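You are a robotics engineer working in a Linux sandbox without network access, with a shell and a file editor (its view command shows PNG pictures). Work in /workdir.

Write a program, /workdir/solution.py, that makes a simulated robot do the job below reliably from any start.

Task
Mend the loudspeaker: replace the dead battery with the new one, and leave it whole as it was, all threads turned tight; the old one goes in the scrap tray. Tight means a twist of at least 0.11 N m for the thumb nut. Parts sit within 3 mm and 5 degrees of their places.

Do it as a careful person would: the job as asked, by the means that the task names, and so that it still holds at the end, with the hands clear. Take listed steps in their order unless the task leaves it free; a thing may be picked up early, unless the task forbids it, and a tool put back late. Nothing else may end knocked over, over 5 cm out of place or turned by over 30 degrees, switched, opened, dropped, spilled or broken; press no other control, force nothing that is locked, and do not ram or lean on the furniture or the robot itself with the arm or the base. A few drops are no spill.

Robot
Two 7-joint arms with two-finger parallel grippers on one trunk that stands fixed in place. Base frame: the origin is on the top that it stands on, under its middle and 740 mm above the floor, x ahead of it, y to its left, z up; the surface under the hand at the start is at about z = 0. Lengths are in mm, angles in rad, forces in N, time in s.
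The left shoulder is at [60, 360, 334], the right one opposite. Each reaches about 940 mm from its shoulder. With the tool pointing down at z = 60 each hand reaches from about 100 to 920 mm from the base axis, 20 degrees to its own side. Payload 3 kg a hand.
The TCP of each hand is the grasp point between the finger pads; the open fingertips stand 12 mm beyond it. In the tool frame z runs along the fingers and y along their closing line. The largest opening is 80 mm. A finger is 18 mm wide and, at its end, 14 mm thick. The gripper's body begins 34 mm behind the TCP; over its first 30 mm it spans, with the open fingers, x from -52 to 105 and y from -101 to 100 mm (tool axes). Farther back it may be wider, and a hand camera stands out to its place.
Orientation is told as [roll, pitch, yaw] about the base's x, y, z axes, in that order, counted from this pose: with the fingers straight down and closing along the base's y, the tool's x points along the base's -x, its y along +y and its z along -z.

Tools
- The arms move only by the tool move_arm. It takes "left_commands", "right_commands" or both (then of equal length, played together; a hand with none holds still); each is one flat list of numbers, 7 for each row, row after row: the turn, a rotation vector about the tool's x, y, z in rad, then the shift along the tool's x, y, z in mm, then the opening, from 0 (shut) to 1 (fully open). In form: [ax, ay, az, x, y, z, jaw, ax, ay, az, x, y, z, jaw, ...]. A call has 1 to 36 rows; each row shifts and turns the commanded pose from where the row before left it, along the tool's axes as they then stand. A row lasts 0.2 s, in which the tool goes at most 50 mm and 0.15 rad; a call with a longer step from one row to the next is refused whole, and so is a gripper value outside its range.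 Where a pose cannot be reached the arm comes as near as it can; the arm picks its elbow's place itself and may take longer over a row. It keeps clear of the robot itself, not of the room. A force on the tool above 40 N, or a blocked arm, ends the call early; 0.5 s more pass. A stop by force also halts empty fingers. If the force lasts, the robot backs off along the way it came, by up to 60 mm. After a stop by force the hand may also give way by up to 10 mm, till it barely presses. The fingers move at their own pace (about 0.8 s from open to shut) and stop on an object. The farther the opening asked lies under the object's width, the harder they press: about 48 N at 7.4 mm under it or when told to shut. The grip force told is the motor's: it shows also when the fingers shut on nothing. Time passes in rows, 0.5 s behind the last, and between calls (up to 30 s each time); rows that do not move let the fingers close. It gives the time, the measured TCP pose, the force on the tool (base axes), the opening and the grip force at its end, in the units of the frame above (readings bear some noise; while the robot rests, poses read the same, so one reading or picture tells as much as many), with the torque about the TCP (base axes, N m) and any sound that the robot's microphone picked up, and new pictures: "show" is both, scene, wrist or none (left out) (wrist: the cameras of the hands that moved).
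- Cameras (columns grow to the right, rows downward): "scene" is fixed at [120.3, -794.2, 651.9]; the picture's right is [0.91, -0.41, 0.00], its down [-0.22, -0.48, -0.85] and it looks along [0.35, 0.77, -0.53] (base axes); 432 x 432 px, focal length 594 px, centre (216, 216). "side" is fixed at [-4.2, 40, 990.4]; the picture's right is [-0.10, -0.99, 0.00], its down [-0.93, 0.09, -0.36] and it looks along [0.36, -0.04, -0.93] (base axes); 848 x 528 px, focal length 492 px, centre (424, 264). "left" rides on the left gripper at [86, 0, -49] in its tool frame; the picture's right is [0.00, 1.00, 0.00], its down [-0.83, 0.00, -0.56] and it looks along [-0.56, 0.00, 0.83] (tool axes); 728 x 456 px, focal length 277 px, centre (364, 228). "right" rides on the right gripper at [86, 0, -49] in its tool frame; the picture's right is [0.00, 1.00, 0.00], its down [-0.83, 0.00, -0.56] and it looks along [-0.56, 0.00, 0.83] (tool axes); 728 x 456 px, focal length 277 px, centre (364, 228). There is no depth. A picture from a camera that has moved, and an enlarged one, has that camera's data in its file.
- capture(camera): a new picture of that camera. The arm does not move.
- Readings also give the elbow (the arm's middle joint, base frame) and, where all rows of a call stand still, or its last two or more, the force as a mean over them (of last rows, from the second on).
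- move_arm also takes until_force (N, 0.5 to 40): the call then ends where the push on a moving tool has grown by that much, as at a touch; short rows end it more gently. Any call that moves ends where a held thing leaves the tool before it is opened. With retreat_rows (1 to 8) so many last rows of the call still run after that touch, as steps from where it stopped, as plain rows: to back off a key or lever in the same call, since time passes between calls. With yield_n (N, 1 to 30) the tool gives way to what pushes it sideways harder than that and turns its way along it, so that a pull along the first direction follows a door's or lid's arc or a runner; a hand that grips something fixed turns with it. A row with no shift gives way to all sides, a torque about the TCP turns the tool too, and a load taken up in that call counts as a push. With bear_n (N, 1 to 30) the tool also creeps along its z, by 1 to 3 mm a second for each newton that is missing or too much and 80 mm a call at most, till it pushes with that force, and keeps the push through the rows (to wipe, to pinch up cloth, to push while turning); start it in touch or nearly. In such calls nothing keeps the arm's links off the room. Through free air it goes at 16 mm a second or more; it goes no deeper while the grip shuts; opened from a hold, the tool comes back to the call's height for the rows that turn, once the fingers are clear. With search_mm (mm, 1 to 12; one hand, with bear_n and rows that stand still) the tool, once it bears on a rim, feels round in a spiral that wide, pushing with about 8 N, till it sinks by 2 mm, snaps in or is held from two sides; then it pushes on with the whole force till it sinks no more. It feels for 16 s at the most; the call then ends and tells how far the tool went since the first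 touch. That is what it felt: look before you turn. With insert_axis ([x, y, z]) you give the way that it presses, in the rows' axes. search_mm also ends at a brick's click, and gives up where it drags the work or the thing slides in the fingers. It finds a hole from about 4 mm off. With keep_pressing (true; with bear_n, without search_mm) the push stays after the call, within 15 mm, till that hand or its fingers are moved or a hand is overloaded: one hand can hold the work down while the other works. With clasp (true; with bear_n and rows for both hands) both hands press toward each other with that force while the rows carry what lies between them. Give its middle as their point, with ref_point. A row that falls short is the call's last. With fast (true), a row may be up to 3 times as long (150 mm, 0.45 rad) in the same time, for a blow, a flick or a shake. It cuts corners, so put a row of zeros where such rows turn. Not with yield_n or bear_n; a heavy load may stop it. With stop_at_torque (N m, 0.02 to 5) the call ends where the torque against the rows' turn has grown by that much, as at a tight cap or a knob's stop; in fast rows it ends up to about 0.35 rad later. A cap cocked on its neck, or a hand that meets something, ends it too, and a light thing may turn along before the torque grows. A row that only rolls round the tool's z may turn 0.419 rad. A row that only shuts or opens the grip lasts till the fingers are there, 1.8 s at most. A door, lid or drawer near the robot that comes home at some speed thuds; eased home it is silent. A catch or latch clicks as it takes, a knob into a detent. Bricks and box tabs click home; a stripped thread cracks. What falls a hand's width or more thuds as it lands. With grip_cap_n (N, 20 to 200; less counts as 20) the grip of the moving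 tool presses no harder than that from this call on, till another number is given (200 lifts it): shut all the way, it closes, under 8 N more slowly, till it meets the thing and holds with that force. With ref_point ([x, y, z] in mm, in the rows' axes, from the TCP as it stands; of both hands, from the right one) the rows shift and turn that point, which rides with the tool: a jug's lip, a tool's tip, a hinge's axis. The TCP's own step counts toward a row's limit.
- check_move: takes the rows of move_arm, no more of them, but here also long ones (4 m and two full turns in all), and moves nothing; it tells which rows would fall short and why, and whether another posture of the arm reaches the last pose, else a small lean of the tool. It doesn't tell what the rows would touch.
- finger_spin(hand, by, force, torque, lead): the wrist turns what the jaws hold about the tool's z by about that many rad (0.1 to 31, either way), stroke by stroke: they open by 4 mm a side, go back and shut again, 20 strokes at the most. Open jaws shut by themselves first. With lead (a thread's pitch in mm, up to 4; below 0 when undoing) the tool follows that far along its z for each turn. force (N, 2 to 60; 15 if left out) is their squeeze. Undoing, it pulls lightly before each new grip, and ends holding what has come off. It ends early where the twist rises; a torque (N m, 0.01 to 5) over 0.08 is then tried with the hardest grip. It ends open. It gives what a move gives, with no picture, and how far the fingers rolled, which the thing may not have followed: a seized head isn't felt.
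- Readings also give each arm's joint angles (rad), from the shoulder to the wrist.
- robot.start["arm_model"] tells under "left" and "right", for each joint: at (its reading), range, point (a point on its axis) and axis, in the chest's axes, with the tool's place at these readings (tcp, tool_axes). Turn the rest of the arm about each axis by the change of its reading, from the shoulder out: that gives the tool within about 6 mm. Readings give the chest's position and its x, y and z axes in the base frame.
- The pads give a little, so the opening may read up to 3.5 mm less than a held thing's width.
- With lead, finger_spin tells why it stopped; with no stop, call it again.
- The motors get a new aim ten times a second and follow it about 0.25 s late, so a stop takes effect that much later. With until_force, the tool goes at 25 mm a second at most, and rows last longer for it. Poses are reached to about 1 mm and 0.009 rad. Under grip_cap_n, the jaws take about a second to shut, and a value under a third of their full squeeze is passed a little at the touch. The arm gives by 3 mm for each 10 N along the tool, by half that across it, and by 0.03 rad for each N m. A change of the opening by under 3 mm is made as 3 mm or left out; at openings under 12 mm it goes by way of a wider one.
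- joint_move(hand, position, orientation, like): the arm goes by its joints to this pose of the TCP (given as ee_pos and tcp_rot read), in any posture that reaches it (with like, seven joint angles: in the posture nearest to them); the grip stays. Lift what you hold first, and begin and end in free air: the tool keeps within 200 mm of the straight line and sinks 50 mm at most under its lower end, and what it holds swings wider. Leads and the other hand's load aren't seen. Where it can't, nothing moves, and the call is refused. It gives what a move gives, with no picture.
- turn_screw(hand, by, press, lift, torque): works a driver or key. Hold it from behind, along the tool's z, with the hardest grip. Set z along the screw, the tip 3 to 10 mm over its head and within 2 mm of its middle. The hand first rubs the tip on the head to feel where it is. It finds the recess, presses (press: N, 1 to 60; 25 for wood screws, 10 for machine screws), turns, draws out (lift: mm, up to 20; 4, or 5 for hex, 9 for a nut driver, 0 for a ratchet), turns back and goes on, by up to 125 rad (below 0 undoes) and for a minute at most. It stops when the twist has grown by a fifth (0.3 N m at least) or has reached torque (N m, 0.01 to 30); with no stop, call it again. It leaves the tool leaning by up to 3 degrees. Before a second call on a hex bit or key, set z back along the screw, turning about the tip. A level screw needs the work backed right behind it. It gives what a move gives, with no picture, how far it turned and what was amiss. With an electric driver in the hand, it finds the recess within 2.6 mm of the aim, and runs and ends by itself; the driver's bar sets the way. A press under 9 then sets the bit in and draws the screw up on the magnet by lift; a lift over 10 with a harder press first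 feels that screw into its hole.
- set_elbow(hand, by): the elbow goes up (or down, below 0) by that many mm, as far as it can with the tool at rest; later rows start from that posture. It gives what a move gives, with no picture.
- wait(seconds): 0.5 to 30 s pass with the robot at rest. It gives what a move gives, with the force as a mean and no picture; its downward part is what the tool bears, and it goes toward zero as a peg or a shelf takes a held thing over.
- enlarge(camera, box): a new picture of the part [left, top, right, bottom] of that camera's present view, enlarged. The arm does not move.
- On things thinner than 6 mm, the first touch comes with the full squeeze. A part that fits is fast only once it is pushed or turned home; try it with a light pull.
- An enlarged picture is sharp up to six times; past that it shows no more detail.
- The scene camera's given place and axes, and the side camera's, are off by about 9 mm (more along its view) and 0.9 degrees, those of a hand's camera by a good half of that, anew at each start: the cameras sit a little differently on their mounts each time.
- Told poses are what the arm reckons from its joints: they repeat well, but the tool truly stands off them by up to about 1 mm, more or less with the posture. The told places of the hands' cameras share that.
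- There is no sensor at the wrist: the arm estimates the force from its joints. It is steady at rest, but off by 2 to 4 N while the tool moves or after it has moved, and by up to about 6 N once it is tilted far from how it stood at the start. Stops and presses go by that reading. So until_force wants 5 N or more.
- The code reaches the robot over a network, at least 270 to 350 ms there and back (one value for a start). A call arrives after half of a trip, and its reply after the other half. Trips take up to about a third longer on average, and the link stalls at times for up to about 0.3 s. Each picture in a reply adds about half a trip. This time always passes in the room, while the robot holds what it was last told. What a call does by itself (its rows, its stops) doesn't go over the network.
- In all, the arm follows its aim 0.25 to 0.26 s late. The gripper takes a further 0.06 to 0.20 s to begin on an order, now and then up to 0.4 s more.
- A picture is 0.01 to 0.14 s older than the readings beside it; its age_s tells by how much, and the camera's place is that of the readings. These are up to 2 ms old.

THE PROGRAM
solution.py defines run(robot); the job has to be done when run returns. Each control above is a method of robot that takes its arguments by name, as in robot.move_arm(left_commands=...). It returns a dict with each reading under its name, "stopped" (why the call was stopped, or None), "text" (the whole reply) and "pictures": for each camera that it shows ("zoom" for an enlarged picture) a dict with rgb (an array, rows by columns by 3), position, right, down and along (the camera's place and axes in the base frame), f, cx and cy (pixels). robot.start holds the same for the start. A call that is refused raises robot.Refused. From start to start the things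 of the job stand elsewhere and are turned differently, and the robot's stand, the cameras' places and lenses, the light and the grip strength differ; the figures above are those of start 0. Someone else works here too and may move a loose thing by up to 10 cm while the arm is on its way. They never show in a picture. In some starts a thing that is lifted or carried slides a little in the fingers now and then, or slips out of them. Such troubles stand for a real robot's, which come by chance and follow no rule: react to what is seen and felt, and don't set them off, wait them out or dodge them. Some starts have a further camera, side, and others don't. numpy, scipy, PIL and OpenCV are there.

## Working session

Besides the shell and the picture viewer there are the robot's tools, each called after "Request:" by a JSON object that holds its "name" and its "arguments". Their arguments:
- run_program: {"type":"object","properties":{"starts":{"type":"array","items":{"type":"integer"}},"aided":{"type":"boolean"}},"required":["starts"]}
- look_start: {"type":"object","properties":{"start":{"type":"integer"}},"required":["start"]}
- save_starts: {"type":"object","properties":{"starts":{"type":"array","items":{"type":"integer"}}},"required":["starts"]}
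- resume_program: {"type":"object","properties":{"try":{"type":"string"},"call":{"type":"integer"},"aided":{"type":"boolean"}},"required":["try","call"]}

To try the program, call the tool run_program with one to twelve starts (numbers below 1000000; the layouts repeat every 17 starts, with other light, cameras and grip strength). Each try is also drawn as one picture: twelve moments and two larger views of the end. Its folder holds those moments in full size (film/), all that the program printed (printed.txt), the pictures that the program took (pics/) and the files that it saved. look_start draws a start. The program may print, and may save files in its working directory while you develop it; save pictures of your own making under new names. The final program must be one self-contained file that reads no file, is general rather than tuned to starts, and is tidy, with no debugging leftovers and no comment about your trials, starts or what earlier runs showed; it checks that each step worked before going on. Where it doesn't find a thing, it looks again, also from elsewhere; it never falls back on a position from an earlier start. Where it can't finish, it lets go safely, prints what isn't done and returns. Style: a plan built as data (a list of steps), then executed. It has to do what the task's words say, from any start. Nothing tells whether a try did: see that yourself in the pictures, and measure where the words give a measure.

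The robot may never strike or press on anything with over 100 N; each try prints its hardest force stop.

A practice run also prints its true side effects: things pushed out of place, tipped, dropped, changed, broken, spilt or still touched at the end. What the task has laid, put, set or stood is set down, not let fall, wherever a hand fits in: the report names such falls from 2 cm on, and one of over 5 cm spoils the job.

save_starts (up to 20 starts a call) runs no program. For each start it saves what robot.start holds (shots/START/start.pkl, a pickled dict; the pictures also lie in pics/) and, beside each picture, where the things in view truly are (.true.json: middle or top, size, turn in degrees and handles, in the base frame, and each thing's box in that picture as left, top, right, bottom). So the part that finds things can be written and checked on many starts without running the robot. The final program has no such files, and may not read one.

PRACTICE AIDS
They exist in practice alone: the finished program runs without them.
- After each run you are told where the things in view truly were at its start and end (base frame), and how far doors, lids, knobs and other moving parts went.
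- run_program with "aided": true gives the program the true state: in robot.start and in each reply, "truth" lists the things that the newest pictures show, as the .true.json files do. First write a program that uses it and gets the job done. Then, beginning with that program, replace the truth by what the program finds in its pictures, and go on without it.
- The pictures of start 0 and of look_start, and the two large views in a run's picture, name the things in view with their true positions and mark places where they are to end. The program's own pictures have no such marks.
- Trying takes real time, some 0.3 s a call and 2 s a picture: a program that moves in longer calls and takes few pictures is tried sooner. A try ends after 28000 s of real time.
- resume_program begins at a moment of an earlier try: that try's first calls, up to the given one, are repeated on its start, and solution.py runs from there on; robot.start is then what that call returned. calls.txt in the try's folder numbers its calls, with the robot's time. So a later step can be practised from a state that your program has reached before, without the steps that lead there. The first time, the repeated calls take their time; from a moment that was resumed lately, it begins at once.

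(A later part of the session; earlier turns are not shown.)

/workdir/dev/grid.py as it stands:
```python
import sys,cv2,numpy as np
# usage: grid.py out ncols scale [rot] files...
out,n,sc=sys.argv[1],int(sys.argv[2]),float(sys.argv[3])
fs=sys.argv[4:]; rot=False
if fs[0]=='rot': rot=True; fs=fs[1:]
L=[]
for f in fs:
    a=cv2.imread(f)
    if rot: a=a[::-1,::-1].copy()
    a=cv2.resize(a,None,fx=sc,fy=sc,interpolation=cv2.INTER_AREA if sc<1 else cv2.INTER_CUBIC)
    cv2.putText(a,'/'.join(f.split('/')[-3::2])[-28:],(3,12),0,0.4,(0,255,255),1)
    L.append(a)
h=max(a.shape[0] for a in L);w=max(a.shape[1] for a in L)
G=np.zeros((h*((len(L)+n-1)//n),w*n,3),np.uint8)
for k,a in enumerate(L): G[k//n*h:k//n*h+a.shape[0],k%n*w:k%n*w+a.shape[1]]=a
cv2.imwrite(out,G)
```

Request:
{"name": "run_program", "arguments": {"starts": [17], "aided": true}}

```text
start 17: the program ran to its end; ended at 37 s after 13 calls; force stops 0; side effects: none; picture: runs/019_start17/film.png
truly, at the start (base frame, mm): new battery middle [201.0, -104.0, 5.0], turned -62.0 degrees; grille cover middle [318.0, 30.0, 40.0], turned -90.0 degrees; scrap tray top [366.0, -155.0, 4.0], turned -103.0 degrees; leaflet middle [586.0, -18.0, 133.0], turned -95.0 degrees; power bank sleeve middle [468.0, -425.0, 41.0], turned -90.0 degrees; speaker back shell middle [318.0, 30.0, 28.0], turned -90.0 degrees; scrap tray middle [366.0, -155.0, 12.0], turned 77.0 degrees; upper cell spacer middle [403.0, -490.0, 12.0], turned -90.0 degrees; round cell middle [258.0, -380.0, 36.0], turned -90.0 degrees; lower cell spacer middle [338.0, -490.0, 7.0], turned -90.0 degrees; round cell middle [258.0, -414.0, 36.0], turned -90.0 degrees; round cell middle [258.0, -448.0, 36.0], turned -90.0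 degrees
truly, at the end (base frame, mm): new battery middle [201.0, -104.0, 5.0], turned -62.0 degrees; grille cover middle [318.0, 30.0, 40.0], turned -90.0 degrees; scrap tray top [366.0, -155.0, 4.0], turned -103.0 degrees; speaker back shell middle [318.0, 30.0, 28.0], turned -90.0 degrees; scrap tray middle [366.0, -155.0, 12.0], turned 77.0 degrees; leaflet middle [586.0, -18.0, 133.0], turned -95.0 degrees
```

```bash
cd /workdir; ls runs/019_start17 runs/019_start17/pics; cut -c1-200 runs/019_start17/out.txt;  python dev/grid.py v/a.png 3 0.8 runs/019_start17/pics/*_right.png
```

```text
runs/019_start17:
calls.txt
film
film.png
log.pkl
out.txt
pics
printed.txt
solution.py

runs/019_start17/pics:
000_left.json
000_left.png
000_right.json
000_right.png
000_scene.json
000_scene.png
000_side.json
000_side.png
005_right.json
005_right.png
006_right.json
006_right.png
008_right.json
008_right.png
011_right.json
011_right.png
012_right.json
012_right.png
015_right.json
015_right.png
017_right.json
017_right.png
018_right.json
018_right.png
go [498.5 171.2 400. ] t 1.7 [498.2, 171.4, 399.7] [0.0, 0.0, 0.0] F [-0.1, 1.1, -2.0] T [-0.09, -0.06, 0.13] w 79.9 0.1
go [300 480 620] t 4.8 [300.2, 480.4, 619.3] [-0.002, -0.002, 0.398] F [0.4, -0.5, -2.2] T [0.07, 0.0, 0.11] w 79.9 0.0
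go [ 536.3 -292.3  380. ] t 6.1 [536.3, -292.8, 380.6] [0.0, -0.002, 0.0] F [-1.0, -0.2, -0.2] T [0.04, -0.08, -0.14] w 79.9 0.0
go [300. -10. 350.] t 9.2 [299.4, -10.1, 350.7] [0.002, 0.419, 0.002] F [-0.6, -0.8, -0.7] T [0.29, 0.0, -0.08] w 79.9 0.0
go [ 318. -170.  380.] t 12.9 [317.7, -169.9, 379.9] [-0.002, 0.002, 1.573] F [-1.4, -0.8, -0.2] T [0.07, -0.12, -0.1] w 79.9 0.0
go [430.  30. 380.] t 16.6 [429.5, 30.2, 380.4] [0.0, -0.002, 3.133] F [-0.1, -1.6, -1.3] T [0.14, 0.0, 0.01] w 79.9 0.1
go [278.  30. 300.] t 20.1 [277.8, 30.3, 299.9] [0.002, 0.002, 1.569] F [-0.7, -2.0, -0.1] T [0.33, 0.01, 0.01] w 79.9 0.1
go [318.  30. 135.] t 22.3 [317.4, 30.7, 134.6] [0.004, 0.004, 1.571] F [-0.8, -1.0, 1.4] T [0.12, -0.09, 0.04] w 79.9 0.0
go [318.  30. 135.] t 25.9 [317.6, 30.6, 134.5] [0.0, -0.003, 3.135] F [-1.2, -1.0, -0.2] T [0.05, -0.09, 0.05] w 79.9 0.1
go None t 29.4 [317.6, 30.7, 134.6] [0.0, -0.005, 1.572] F [-1.3, 0.8, -1.5] T [-0.06, -0.1, 0.05] w 79.9 0.0
go [318.  30. 135.] t 32.9 [317.5, 30.2, 134.8] [0.0, 0.003, -0.002] F [-0.6, -0.7, 0.3] T [0.05, -0.05, -0.1] w 79.9 0.0
go [318. -40. 135.] t 34.5 [317.4, -39.7, 135.0] [0.002, 0.003, 0.0] F [-2.1, 0.3, -0.1] T [-0.07, -0.13, -0.03] w 79.9 0.1
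go [318. 100. 135.] t 36.6 [317.0, 100.6, 134.7] [-0.002, 0.003, 0.0] F [-1.1, -1.1, -0.5] T [0.2, -0.14, 0.0] w 79.9 0.1
```

View /workdir/v/a.png

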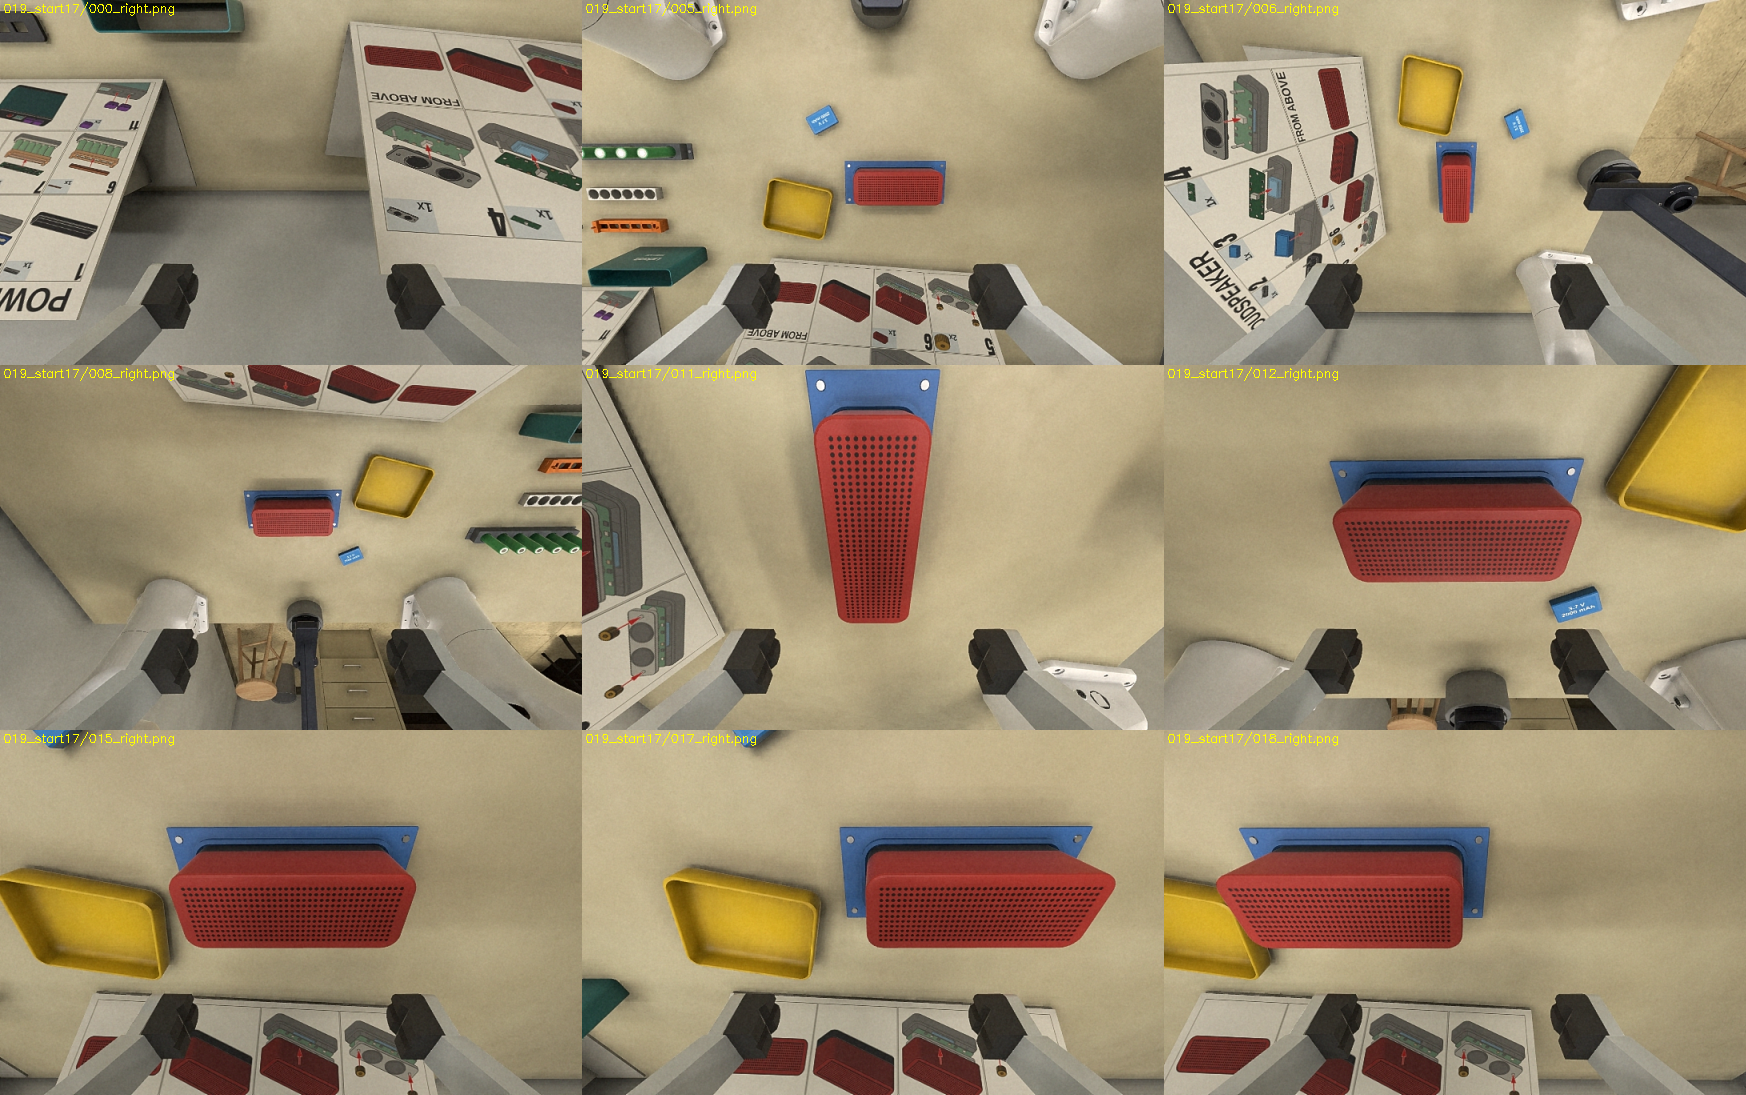

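Request:
{"name": "run_program", "arguments": {"starts": [18,22,25,26,27,29,31,32,33,38,40], "aided": true}}

```text
start 18: the program ran to its end; ended at 34 s after 13 calls; force stops 0; side effects: none; picture: runs/020_start18/film.png
truly, at the start (base frame, mm): new battery middle [153.0, 117.0, 5.0], turned -145.0 degrees; grille cover middle [268.0, 80.0, 40.0], turned -90.0 degrees; scrap tray top [216.0, -171.0, 4.0], turned 133.0 degrees; leaflet middle [509.0, 50.0, 133.0], turned -84.0 degrees; power bank sleeve middle [418.0, -375.0, 41.0], turned -90.0 degrees; speaker back shell middle [268.0, 80.0, 28.0], turned -90.0 degrees; scrap tray middle [216.0, -171.0, 12.0], turned -47.0 degrees
truly, at the end (base frame, mm): new battery middle [153.0, 117.0, 5.0], turned -145.0 degrees; grille cover middle [268.0, 80.0, 40.0], turned -90.0 degrees; scrap tray top [216.0, -171.0, 4.0], turned 133.0 degrees; speaker back shell middle [268.0, 80.0, 28.0], turned -90.0 degrees; leaflet middle [509.0, 50.0, 133.0], turned -84.0 degrees; scrap tray middle [216.0, -171.0, 12.0], turned -47.0 degrees

start 22: the program ran to its end; ended at 35 s after 13 calls; force stops 0; side effects: none; picture: runs/020_start22/film.png
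truly, at the start (base frame, mm): new battery middle [151.0, 48.0, 5.0], turned 158.0 degrees; grille cover middle [318.0, 230.0, 40.0], turned -90.0 degrees; scrap tray top [264.0, -37.0, 4.0], turned 177.0 degrees; power bank sleeve middle [468.0, -225.0, 41.0], turned -90.0 degrees; leaflet middle [561.0, 303.0, 133.0], turned -95.0 degrees
truly, at the end (base frame, mm): new battery middle [151.0, 48.0, 5.0], turned 158.0 degrees; grille cover middle [318.0, 230.0, 40.0], turned -90.0 degrees; scrap tray top [264.0, -37.0, 4.0], turned 177.0 degrees; speaker back shell middle [318.0, 230.0, 28.0], turned -90.0 degrees; leaflet middle [561.0, 303.0, 133.0], turned -95.0 degrees; scrap tray middle [264.0, -37.0, 12.0], turned -3.0 degrees

start 25: the program ran to its end; ended at 37 s after 13 calls; force stops 0; side effects: none; picture: runs/020_start25/film.png
truly, at the start (base frame, mm): new battery middle [226.0, 200.0, 5.0], turned 66.0 degrees; grille cover middle [318.0, 30.0, 40.0], turned -90.0 degrees; scrap tray top [381.0, -280.0, 4.0], turned 93.0 degrees; power bank sleeve middle [468.0, -425.0, 41.0], turned -90.0 degrees; scrap tray middle [381.0, -280.0, 12.0], turned -87.0 degrees; upper cell spacer middle [403.0, -490.0, 12.0], turned -90.0 degrees; leaflet middle [523.0, 60.0, 133.0], turned -88.0 degrees; round cell middle [258.0, -380.0, 36.0], turned -90.0 degrees; round cell middle [258.0, -414.0, 36.0], turned -90.0 degrees; lower cell spacer middle [338.0, -490.0, 7.0], turned -90.0 degrees; round cell middle [258.0, -448.0, 36.0], turned -90.0 degrees; round cell middle [258.0, -482.0, 36.0], turned -90.0 degrees; speaker back shell middle [318.0, 30.0, 28.0], turned -90.0 degrees
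truly, at the end (base frame, mm): new battery middle [226.0, 200.0, 5.0], turned 66.0 degrees; grille cover middle [318.0, 30.0, 40.0], turned -90.0 degrees; scrap tray top [381.0, -280.0, 4.0], turned 93.0 degrees; speaker back shell middle [318.0, 30.0, 28.0], turned -90.0 degrees; leaflet middle [523.0, 60.0, 133.0], turned -88.0 degrees; scrap tray middle [381.0, -280.0, 12.0], turned -87.0 degrees

start 26: the program ran to its end; ended at 36 s after 13 calls; force stops 0; side effects: none; picture: runs/020_start26/film.png
truly, at the start (base frame, mm): new battery middle [414.0, 163.0, 5.0], turned 44.0 degrees; grille cover middle [318.0, 130.0, 40.0], turned -90.0 degrees; scrap tray top [429.0, -93.0, 4.0], turned 168.0 degrees; leaflet middle [570.0, 249.0, 133.0], turned -87.0 degrees; power bank sleeve middle [468.0, -325.0, 41.0], turned -90.0 degrees; scrap tray middle [429.0, -93.0, 12.0], turned -12.0 degrees; speaker back shell middle [318.0, 130.0, 28.0], turned -90.0 degrees; upper cell spacer middle [403.0, -390.0, 12.0], turned -90.0 degrees
truly, at the end (base frame, mm): new battery middle [414.0, 163.0, 5.0], turned 44.0 degrees; grille cover middle [318.0, 130.0, 40.0], turned -90.0 degrees; scrap tray top [429.0, -93.0, 4.0], turned 168.0 degrees; speaker back shell middle [318.0, 130.0, 28.0], turned -90.0 degrees; leaflet middle [570.0, 249.0, 133.0], turned -87.0 degrees; scrap tray middle [429.0, -93.0, 12.0], turned -12.0 degrees

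start 27: the program ran to its end; ended at 35 s after 13 calls; force stops 0; side effects: none; picture: runs/020_start27/film.png
truly, at the start (base frame, mm): new battery middle [425.0, 267.0, 5.0], turned -113.0 degrees; grille cover middle [318.0, 230.0, 40.0], turned -90.0 degrees; scrap tray top [400.0, -23.0, 4.0], turned -170.0 degrees; leaflet middle [601.0, 309.0, 133.0], turned -92.0 degrees; scrap tray middle [400.0, -23.0, 12.0], turned 10.0 degrees; power bank sleeve middle [468.0, -225.0, 41.0], turned -90.0 degrees; speaker back shell middle [318.0, 230.0, 28.0], turned -90.0 degrees
truly, at the end (base frame, mm): new battery middle [425.0, 267.0, 5.0], turned -113.0 degrees; grille cover middle [318.0, 230.0, 40.0], turned -90.0 degrees; scrap tray top [400.0, -23.0, 4.0], turned -170.0 degrees; speaker back shell middle [318.0, 230.0, 28.0], turned -90.0 degrees; leaflet middle [601.0, 309.0, 133.0], turned -92.0 degrees; scrap tray middle [400.0, -23.0, 12.0], turned 10.0 degrees

start 29: the program ran to its end; ended at 35 s after 13 calls; force stops 0; side effects: none; picture: runs/020_start29/film.png
truly, at the start (base frame, mm): new battery middle [181.0, 147.0, 5.0], turned -159.0 degrees; grille cover middle [318.0, 180.0, 40.0], turned -90.0 degrees; scrap tray top [273.0, -94.0, 4.0], turned -172.0 degrees; leaflet middle [512.0, 181.0, 133.0], turned -98.0 degrees; scrap tray middle [273.0, -94.0, 12.0], turned 8.0 degrees; speaker back shell middle [318.0, 180.0, 28.0], turned -90.0 degrees; power bank sleeve middle [468.0, -275.0, 41.0], turned -90.0 degrees; round cell middle [258.0, -230.0, 36.0], turned -90.0 degrees; round cell middle [258.0, -264.0, 36.0], turned -90.0 degrees; upper cell spacer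 middle [403.0, -340.0, 12.0], turned -90.0 degrees
truly, at the end (base frame, mm): new battery middle [181.0, 147.0, 5.0], turned -159.0 degrees; grille cover middle [318.0, 180.0, 40.0], turned -90.0 degrees; scrap tray top [273.0, -94.0, 4.0], turned -172.0 degrees; speaker back shell middle [318.0, 180.0, 28.0], turned -90.0 degrees; leaflet middle [512.0, 181.0, 133.0], turned -98.0 degrees; scrap tray middle [273.0, -94.0, 12.0], turned 8.0 degrees

start 31: the program ran to its end; ended at 36 s after 13 calls; force stops 0; side effects: none; picture: runs/020_start31/film.png
truly, at the start (base frame, mm): new battery middle [154.0, -5.0, 5.0], turned 170.0 degrees; grille cover middle [268.0, 80.0, 40.0], turned -90.0 degrees; scrap tray top [327.0, -200.0, 4.0], turned 121.0 degrees; leaflet middle [500.0, 153.0, 133.0], turned -69.0 degrees; power bank sleeve middle [418.0, -375.0, 41.0], turned -90.0 degrees; scrap tray middle [327.0, -200.0, 12.0], turned -59.0 degrees; upper cell spacer middle [353.0, -440.0, 12.0], turned -90.0 degrees
truly, at the end (base frame, mm): new battery middle [154.0, -5.0, 5.0], turned 170.0 degrees; grille cover middle [268.0, 80.0, 40.0], turned -90.0 degrees; scrap tray top [327.0, -200.0, 4.0], turned 121.0 degrees; speaker back shell middle [268.0, 80.0, 28.0], turned -90.0 degrees; leaflet middle [500.0, 153.0, 133.0], turned -69.0 degrees; scrap tray middle [327.0, -200.0, 12.0], turned -59.0 degrees

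start 32: the program ran to its end; ended at 35 s after 13 calls; force stops 0; side effects: none; picture: runs/020_start32/film.png
truly, at the start (base frame, mm): new battery middle [242.0, 40.0, 5.0], turned -98.0 degrees; grille cover middle [318.0, 130.0, 40.0], turned -90.0 degrees; scrap tray top [217.0, -89.0, 4.0], turned 121.0 degrees; leaflet middle [536.0, 142.0, 133.0], turned -80.0 degrees; power bank sleeve middle [468.0, -325.0, 41.0], turned -90.0 degrees; speaker back shell middle [318.0, 130.0, 28.0], turned -90.0 degrees
truly, at the end (base frame, mm): new battery middle [242.0, 40.0, 5.0], turned -98.0 degrees; grille cover middle [318.0, 130.0, 40.0], turned -90.0 degrees; scrap tray top [217.0, -89.0, 4.0], turned 121.0 degrees; speaker back shell middle [318.0, 130.0, 28.0], turned -90.0 degrees; leaflet middle [536.0, 142.0, 133.0], turned -80.0 degrees; scrap tray middle [217.0, -89.0, 12.0], turned -59.0 degrees

start 33: the program ran to its end; ended at 35 s after 13 calls; force stops 0; side effects: none; picture: runs/020_start33/film.png
truly, at the start (base frame, mm): new battery middle [398.0, 226.0, 5.0], turned 51.0 degrees; grille cover middle [268.0, 230.0, 40.0], turned -90.0 degrees; scrap tray top [275.0, -2.0, 4.0], turned -111.0 degrees; leaflet middle [549.0, 303.0, 133.0], turned -88.0 degrees; power bank sleeve middle [418.0, -225.0, 41.0], turned -90.0 degrees; scrap tray middle [275.0, -2.0, 12.0], turned 69.0 degrees
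truly, at the end (base frame, mm): new battery middle [398.0, 226.0, 5.0], turned 51.0 degrees; grille cover middle [268.0, 230.0, 40.0], turned -90.0 degrees; scrap tray top [275.0, -2.0, 4.0], turned -111.0 degrees; speaker back shell middle [268.0, 230.0, 28.0], turned -90.0 degrees; leaflet middle [549.0, 303.0, 133.0], turned -88.0 degrees; scrap tray middle [275.0, -2.0, 12.0], turned 69.0 degrees

start 38: the program ran to its end; ended at 36 s after 13 calls; force stops 0; side effects: none; picture: runs/020_start38/film.png
truly, at the start (base frame, mm): new battery middle [405.0, -39.0, 5.0], turned -126.0 degrees; grille cover middle [318.0, 130.0, 40.0], turned -90.0 degrees; scrap tray top [258.0, -100.0, 4.0], turned 55.0 degrees; leaflet middle [576.0, 37.0, 133.0], turned -83.0 degrees; power bank sleeve middle [468.0, -325.0, 41.0], turned -90.0 degrees; speaker back shell middle [318.0, 130.0, 28.0], turned -90.0 degrees; upper cell spacer middle [403.0, -390.0, 12.0], turned -90.0 degrees
truly, at the end (base frame, mm): new battery middle [405.0, -39.0, 5.0], turned -126.0 degrees; grille cover middle [318.0, 130.0, 40.0], turned -90.0 degrees; scrap tray top [258.0, -100.0, 4.0], turned 55.0 degrees; speaker back shell middle [318.0, 130.0, 28.0], turned -90.0 degrees; leaflet middle [576.0, 37.0, 133.0], turned -83.0 degrees; scrap tray middle [258.0, -100.0, 12.0], turned -125.0 degrees

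start 40: the program ran to its end; ended at 36 s after 13 calls; force stops 0; side effects: none; picture: runs/020_start40/film.png
truly, at the start (base frame, mm): new battery middle [353.0, 155.0, 5.0], turned 175.0 degrees; grille cover middle [268.0, 130.0, 40.0], turned -90.0 degrees; scrap tray top [257.0, -97.0, 4.0], turned -104.0 degrees; leaflet middle [535.0, 140.0, 133.0], turned -93.0 degrees; power bank sleeve middle [418.0, -325.0, 41.0], turned -90.0 degrees; scrap tray middle [257.0, -97.0, 12.0], turned 76.0 degrees
truly, at the end (base frame, mm): new battery middle [353.0, 155.0, 5.0], turned 175.0 degrees; grille cover middle [268.0, 130.0, 40.0], turned -90.0 degrees; scrap tray top [257.0, -97.0, 4.0], turned -104.0 degrees; speaker back shell middle [268.0, 130.0, 28.0], turned -90.0 degrees; leaflet middle [535.0, 140.0, 133.0], turned -93.0 degrees; scrap tray middle [257.0, -97.0, 12.0], turned 76.0 degrees
```

```bash
cd /workdir; grep -h "\[" runs/020_*/out.txt | grep -v "^go" | cut -c1-300;  python dev/grid.py v/a.png 3 0.8 runs/020_*/pics/005_right.png
```

```text
      ['right hand out of reach, approached as far as the arm can: row 12 (row 12: the arm would meet the other arm; short by 18.0 mm and 0.122 rad)']
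```

View /workdir/v/a.png

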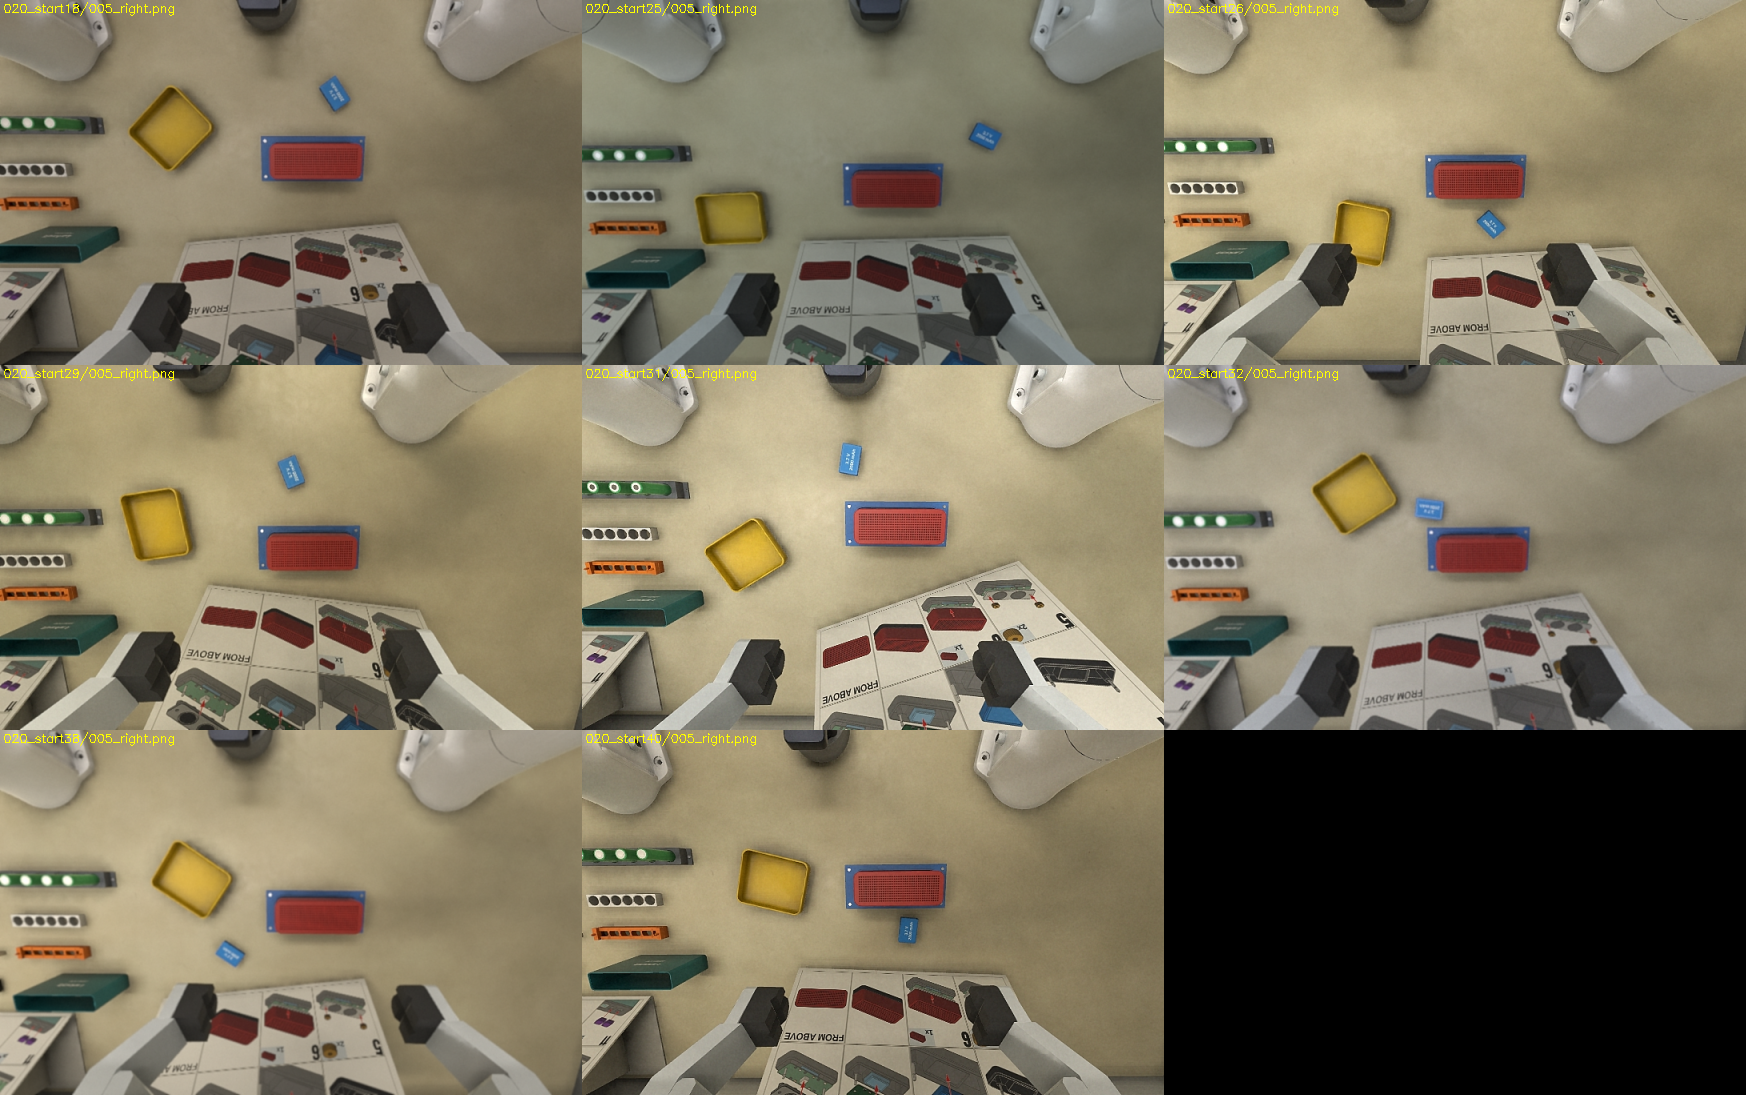

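```bash
cd /workdir; cat > dev/chroma.py <<'EOF'
import pickle,glob,numpy as np,cv2
fs=sorted(glob.glob('runs/019*/log.pkl')+glob.glob('runs/020*/log.pkl'))
rows=[]
for f in fs:
    L=pickle.load(open(f,'rb'))
    a=cv2.GaussianBlur(L[0]['rgb'].astype(np.float32),(0,0),1.0)
    l=np.log(a+8)
    med=np.median(a[60:260,150:580].reshape(-1,3),0)
    m=np.log(med+8)
    y=(l[...,0]+l[...,1])/2-l[...,2]-((m[0]+m[1])/2-m[2])
    r=l[...,0]-l[...,1]-(m[0]-m[1])
    g=np.hypot(cv2.Sobel(l,-1,1,0,scale=1/8),cv2.Sobel(l,-1,0,1,scale=1/8)).max(2)
    fin=np.median(a[440:452,:130].reshape(-1,3),0)
    print(f[5:16],med,'yel',round((m[0]+m[1])/2-m[2],3),'red',round(m[0]-m[1],3),'grad tab',np.percentile(g[100:200,520:700],[50,99]).round(4),L[0]['cam']['f'],L[0]['cam']['cx'])
    rows.append(np.hstack([np.clip(128+y*600,0,255),np.clip(128+r*600,0,255),np.clip(g*8000,0,255)]).astype(np.uint8))
cv2.imwrite('v/a.png',cv2.resize(np.vstack([rows[i] for i in (1,3,6,9)]),None,fx=.75,fy=.75,interpolation=cv2.INTER_AREA))
EOF
python dev/chroma.py
```

```text
019_start17 [189.60007 174.91862 139.38345] yel 0.255 red 0.077 grad tab [0.0076 0.0247] 277.4 364.0
020_start18 [144.7179  131.74547 105.94664] yel 0.248 red 0.089 grad tab [0.005  0.0327] 277.4 364.0
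020_start22 [138.22241 138.59326 119.70087] yel 0.137 red -0.003 grad tab [0.0035 0.0094] 277.4 364.0
020_start25 [129.4327  128.86627 108.60596] yel 0.162 red 0.004 grad tab [0.0048 0.0842] 277.4 364.0
020_start26 [181.21185 167.28601 130.24121] yel 0.276 red 0.076 grad tab [0.0065 0.016 ] 277.4 364.0
020_start27 [131.56213  132.55318  110.362305] yel 0.168 red -0.007 grad tab [0.0072 0.0167] 277.4 364.0
020_start29 [162.1705 147.5404 109.7306] yel 0.323 red 0.09 grad tab [0.0056 0.0156] 277.4 364.0
020_start31 [196.79541 182.61603 147.72653] yel 0.238 red 0.072 grad tab [0.0064 0.0366] 277.4 364.0
020_start32 [156.01031 147.2554  126.21122] yel 0.173 red 0.055 grad tab [0.0052 0.0217] 277.4 364.0
020_start33 [135.37228 131.19785 102.51457] yel 0.246 red 0.03 grad tab [0.0043 0.0104] 277.4 364.0
020_start38 [172.83931 158.40875 125.46248] yel 0.262 red 0.083 grad tab [0.0038 0.0243] 277.4 364.0
020_start40 [157.2482  142.21252 108.34329] yel 0.303 red 0.095 grad tab [0.0072 0.0246] 277.4 364.0
```

View /workdir/v/a.png

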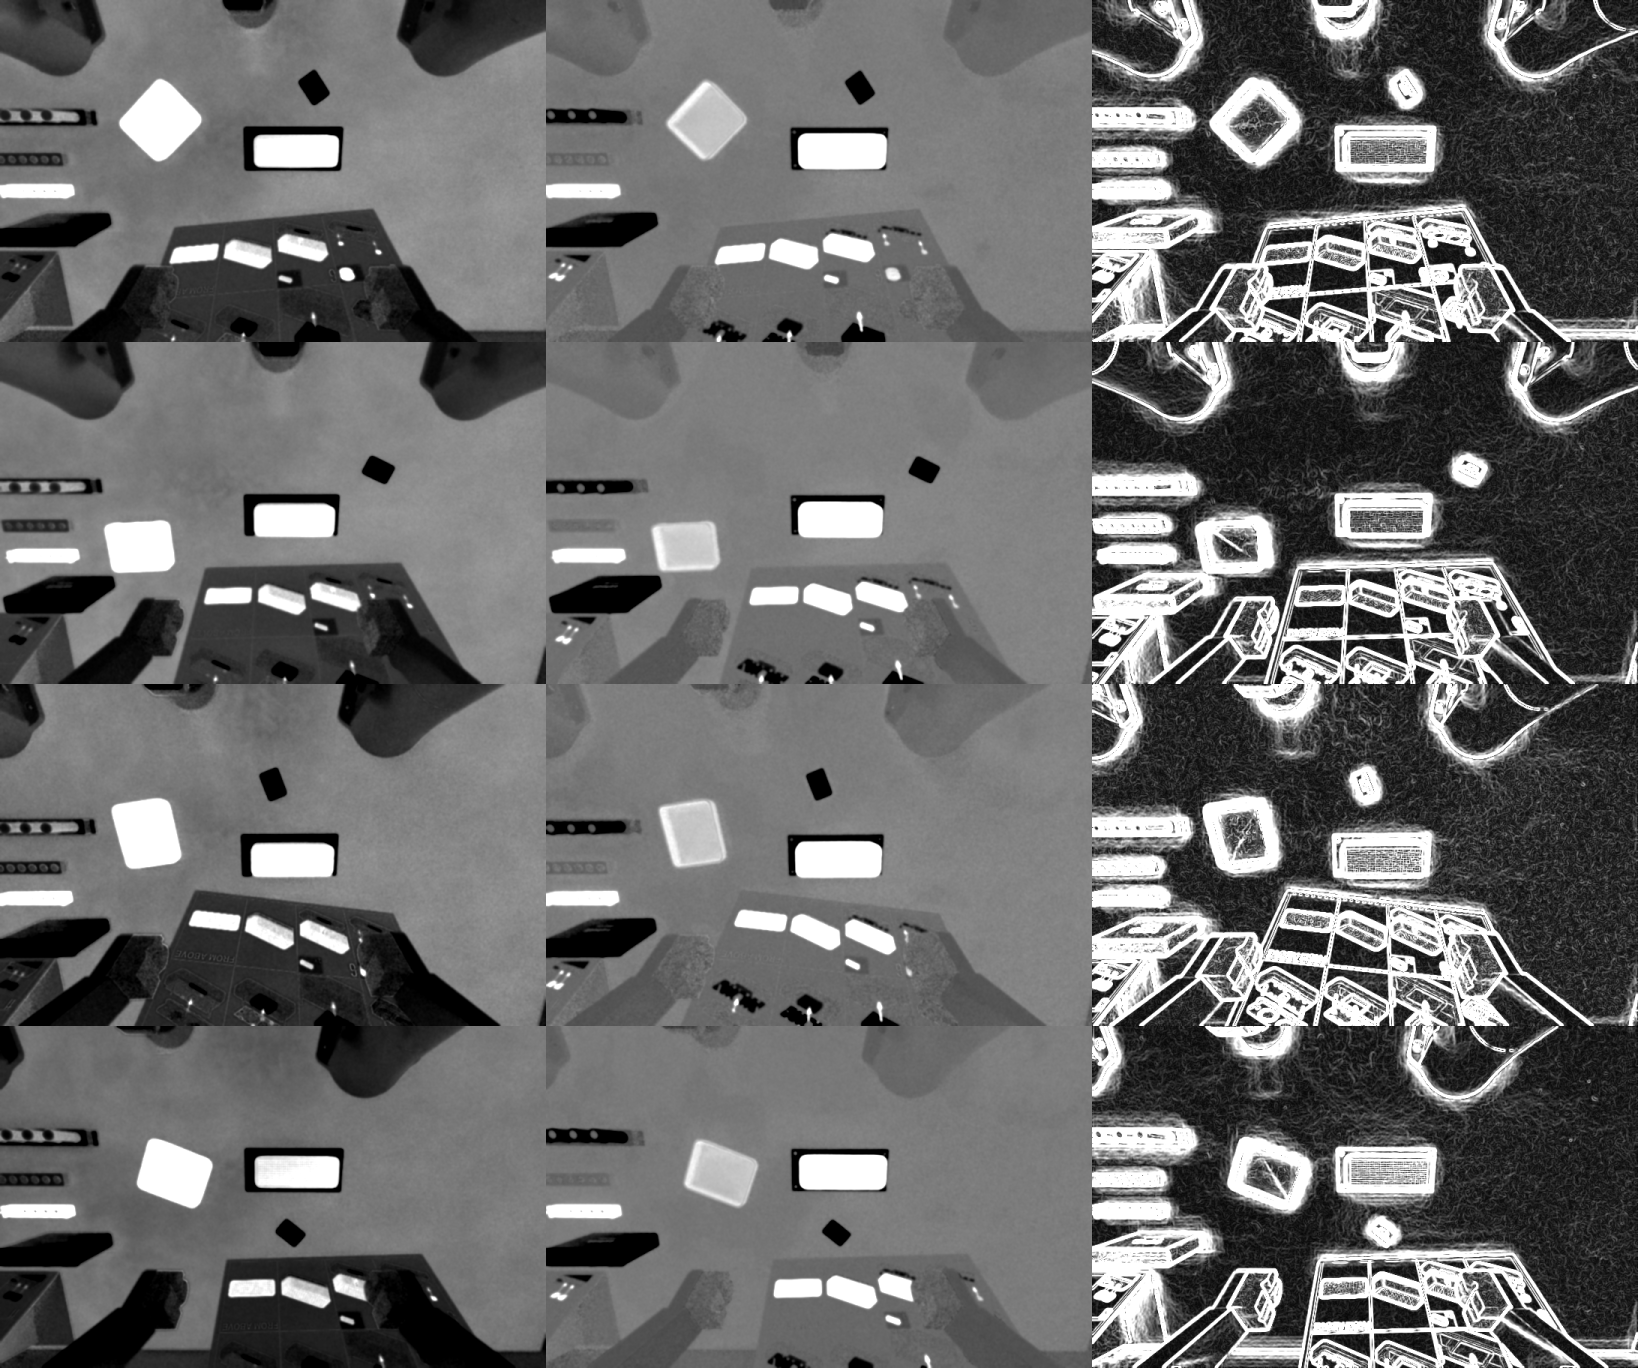

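```bash
cd /workdir; head -c 900 runs/017_start0/printed.txt; echo; cat > dev/dots.py <<'EOF'
import pickle,glob,numpy as np,cv2,sys
from scipy.spatial.transform import Rotation as Rot
from scipy.optimize import least_squares
R0=np.diag([-1.,1.,-1.])
def T(R,p):
    M=np.eye(4);M[:3,:3]=R;M[:3,3]=p;return M
def camT(c): return T(np.c_[c['right'],c['down'],c['along']],c['position'])
def toolT(e): return T(Rot.from_euler('xyz',e['rot']).as_matrix()@R0,e['pos'])
def step(v): return T(Rot.from_rotvec(v[3:6]).as_matrix(),v[:3])
def proj(C,P,f=277.4):
    q=(P-C[:3,3])@C[:3,:3]; return q[:,:2]/q[:,2:]*f+[363.5,227.5]
if __name__=='__main__':
  for f in sorted(glob.glob('runs/019*/log.pkl')+glob.glob('runs/020*/log.pkl'))[:4]:
    L=pickle.load(open(f,'rb'))
    for e in L:
        M=np.linalg.inv(toolT(e))@camT(e['cam'])
        print(e['tag'],M[:3,3].round(2),Rot.from_matrix(M[:3,:3]).as_rotvec().round(4),e['cam'].get('age_s'))
    print()
EOF
python dev/dots.py
```

```text
go None t 560.8 [318.2, -28.0, 58.5] [0.0, -0.003, 2.51] F [0.9, -0.7, 1.1] T [0.29, 0.16, -0.07] w 26.9 0.1
go [318.3 -28.   60. ] t 561.8 [317.8, -28.0, 61.6] [0.0, -0.004, 2.503] F [1.3, -0.7, -0.1] T [0.13, 0.21, -0.07] w 26.9 0.0
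go None t 563.2 [318.1, -28.0, 61.6] [0.0, -0.004, 2.494] F [1.8, -0.7, -0.1] T [0.15, 0.13, -0.07] w 17.0 47.9
       [('b nut', [317.0, -28.0, 51.0], -89.0, 0), ('shell', [318.0, 30.0, 28.0], -90.0, 0)]
rel t 566.2 [318.1, -27.5, 61.9] [0.002, 0.002, -2.987] F [0.4, -1.0, -0.3] T [0.14, 0.0, -0.04] w 17.0 47.3
       [('b nut', [317.0, -28.0, 52.0], -43.0, 0), ('shell', [317.0, 30.0, 28.0], -90.0, 0)]
rel t 573.3 [318.3, -27.6, 61.6] [0.0, -0.002, 2.707] F [2.2, -2.1, -2.5] T [0.15, 0.26, 0.0] w 17.0 47.8
      ['stopped in row 21 (right hand): the torque grew by the amount asked; the commanded pose is now the measured one']
   T 0.06
       [('b nut', [3
A [ 85.34   0.11 -48.8 ] [-0.4682 -0.4679  1.5196] 0.049
C [ 85.9   -0.61 -48.53] [-0.4687 -0.4691  1.5188] 0.055
B [ 8.651e+01  6.000e-02 -4.827e+01] [-0.4667 -0.4674  1.5197] 0.027
c90 [ 86.19  -0.69 -47.96] [-0.468  -0.4702  1.5181] 0.041
c180 [ 86.56   0.23 -48.46] [-0.4673 -0.4672  1.5192] 0.034
c0 [ 85.44  -0.27 -48.24] [-0.4692 -0.4676  1.5187] 0.032
c0a [ 85.54   0.1  -48.14] [-0.4684 -0.4685  1.5193] 0.04
c0b [ 85.44   0.   -48.14] [-0.4692 -0.4668  1.5195] 0.045

A [ 85.87  -0.59 -48.06] [-0.4678 -0.4681  1.5199] 0.02
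C [ 86.4    0.28 -48.43] [-0.4693 -0.4673  1.5192] 0.023
B [ 86.     0.33 -48.23] [-0.4672 -0.4691  1.518 ] 0.03
c90 [ 86.56   0.19 -47.96] [-0.4688 -0.4687  1.519 ] 0.03
c180 [ 85.71   0.48 -48.13] [-0.4664 -0.4677  1.5188] 0.023
c0 [ 85.9   -0.56 -48.1 ] [-0.4679 -0.4683  1.5193] 0.018
c0a [ 86.1   -0.58 -47.9 ] [-0.4687 -0.4672  1.5195] 0.014
c0b [ 86.3   -0.57 -48.2 ] [-0.4675 -0.4673  1.5186] 0.035

A [ 85.99  -0.2  -48.33] [-0.4677 -0.4674  1.52  ] 0.041
C [ 86.2    0.14 -48.43] [-0.4679 -0.4687  1.5197] 0.036
B [ 85.51   0.7  -48.07] [-0.4664 -0.4692  1.5206] 0.027
c90 [ 86.29   0.31 -48.25] [-0.4677 -0.4686  1.5206] 0.025
c180 [ 86.01   0.54 -48.7 ] [-0.4672 -0.4687  1.52  ] 0.049
c0 [ 86.3  -0.8 -48.3] [-0.4689 -0.4684  1.5192] 0.043
c0a [ 86.31  -0.53 -48.38] [-0.467  -0.4675  1.5206] 0.049
c0b [ 86.1   -0.63 -48.6 ] [-0.4682 -0.468   1.5198] 0.049

A [ 85.26  -0.4  -48.49] [-0.4684 -0.4679  1.5219] 0.016
C [ 86.3  -0.4 -48.3] [-0.4681 -0.4675  1.5206] 0.014
B [ 86.61   0.62 -48.57] [-0.4666 -0.4689  1.5196] 0.035
c90 [ 86.3   -0.5  -48.33] [-0.4691 -0.4694  1.5204] 0.035
c180 [ 86.21   0.32 -48.33] [-0.4674 -0.4682  1.5205] 0.046
c0 [ 85.5  -0.5 -48.2] [-0.4681 -0.4673  1.5204] 0.044
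c0a [ 85.5   -0.23 -48.3 ] [-0.4686 -0.4671  1.5212] 0.039
c0b [ 85.6   -0.23 -48.5 ] [-0.468  -0.4671  1.5202] 0.045
```

```bash
cd /workdir; cat > dev/dots2.py <<'EOF'
import sys; sys.path.insert(0,'dev')
from dots import *
from scipy import ndimage as ni
from scipy.spatial import cKDTree
NOM=T(Rot.from_rotvec([-0.468,-0.468,1.5196]).as_matrix(),[86.0,0,-48.3])
def blobs(rgb):
    a=rgb.astype(np.float32); red=cv2.GaussianBlur(np.log(a[...,0]+8)-np.log(a[...,1]+8),(0,0),3)>0.55
    n,lab,st,_=cv2.connectedComponentsWithStats(red.astype(np.uint8)); k=1+np.argmax(st[1:,4]); m=ni.binary_fill_holes(lab==k)
    r=a[...,0]; d=cv2.GaussianBlur(r,(0,0),2.5)-cv2.GaussianBlur(r,(0,0),0.8)
    pk=(d==cv2.dilate(d,np.ones((3,3))))&(d>3)&ni.binary_erosion(m,iterations=5)
    ys,xs=np.nonzero(pk); P=[]
    for y,x in zip(ys,xs):
        dx=(d[y,x+1]-d[y,x-1])/2/(2*d[y,x]-d[y,x+1]-d[y,x-1]+1e-9); dy=(d[y+1,x]-d[y-1,x])/2/(2*d[y,x]-d[y+1,x]-d[y-1,x]+1e-9)
        P.append((x+dx,y+dy))
    return np.array(P)
def back(C,uv,z):
    d=np.c_[(uv-[363.5,227.5])/277.4,np.ones(len(uv))]@C[:3,:3].T
    return C[:3,3]+d*((z-C[2,3])/d[:,2])[:,None]
if __name__=='__main__':
    L=pickle.load(open('runs/020_start31/log.pkl','rb'))
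    import itertools
    im=np.full((600,1500,3),255,np.uint8)
    for e,c in zip(L[3:],[(255,0,0),(0,160,0),(0,0,255),(0,0,0),(255,0,255)]):
        P=back(camT(e['cam']),blobs(e['rgb']),60.)
        print(e['tag'],len(P))
        if e['tag'] in('c90','c180'):
          for p in P: cv2.circle(im,(int((p[1]-80)*9+750),int((p[0]-268)*9+300)),2,c,-1)
    cv2.imwrite('v/a.png',im)
EOF
python dev/dots2.py
```

```text
c90 430
c180 488
c0 482
c0a 471
c0b 476
```

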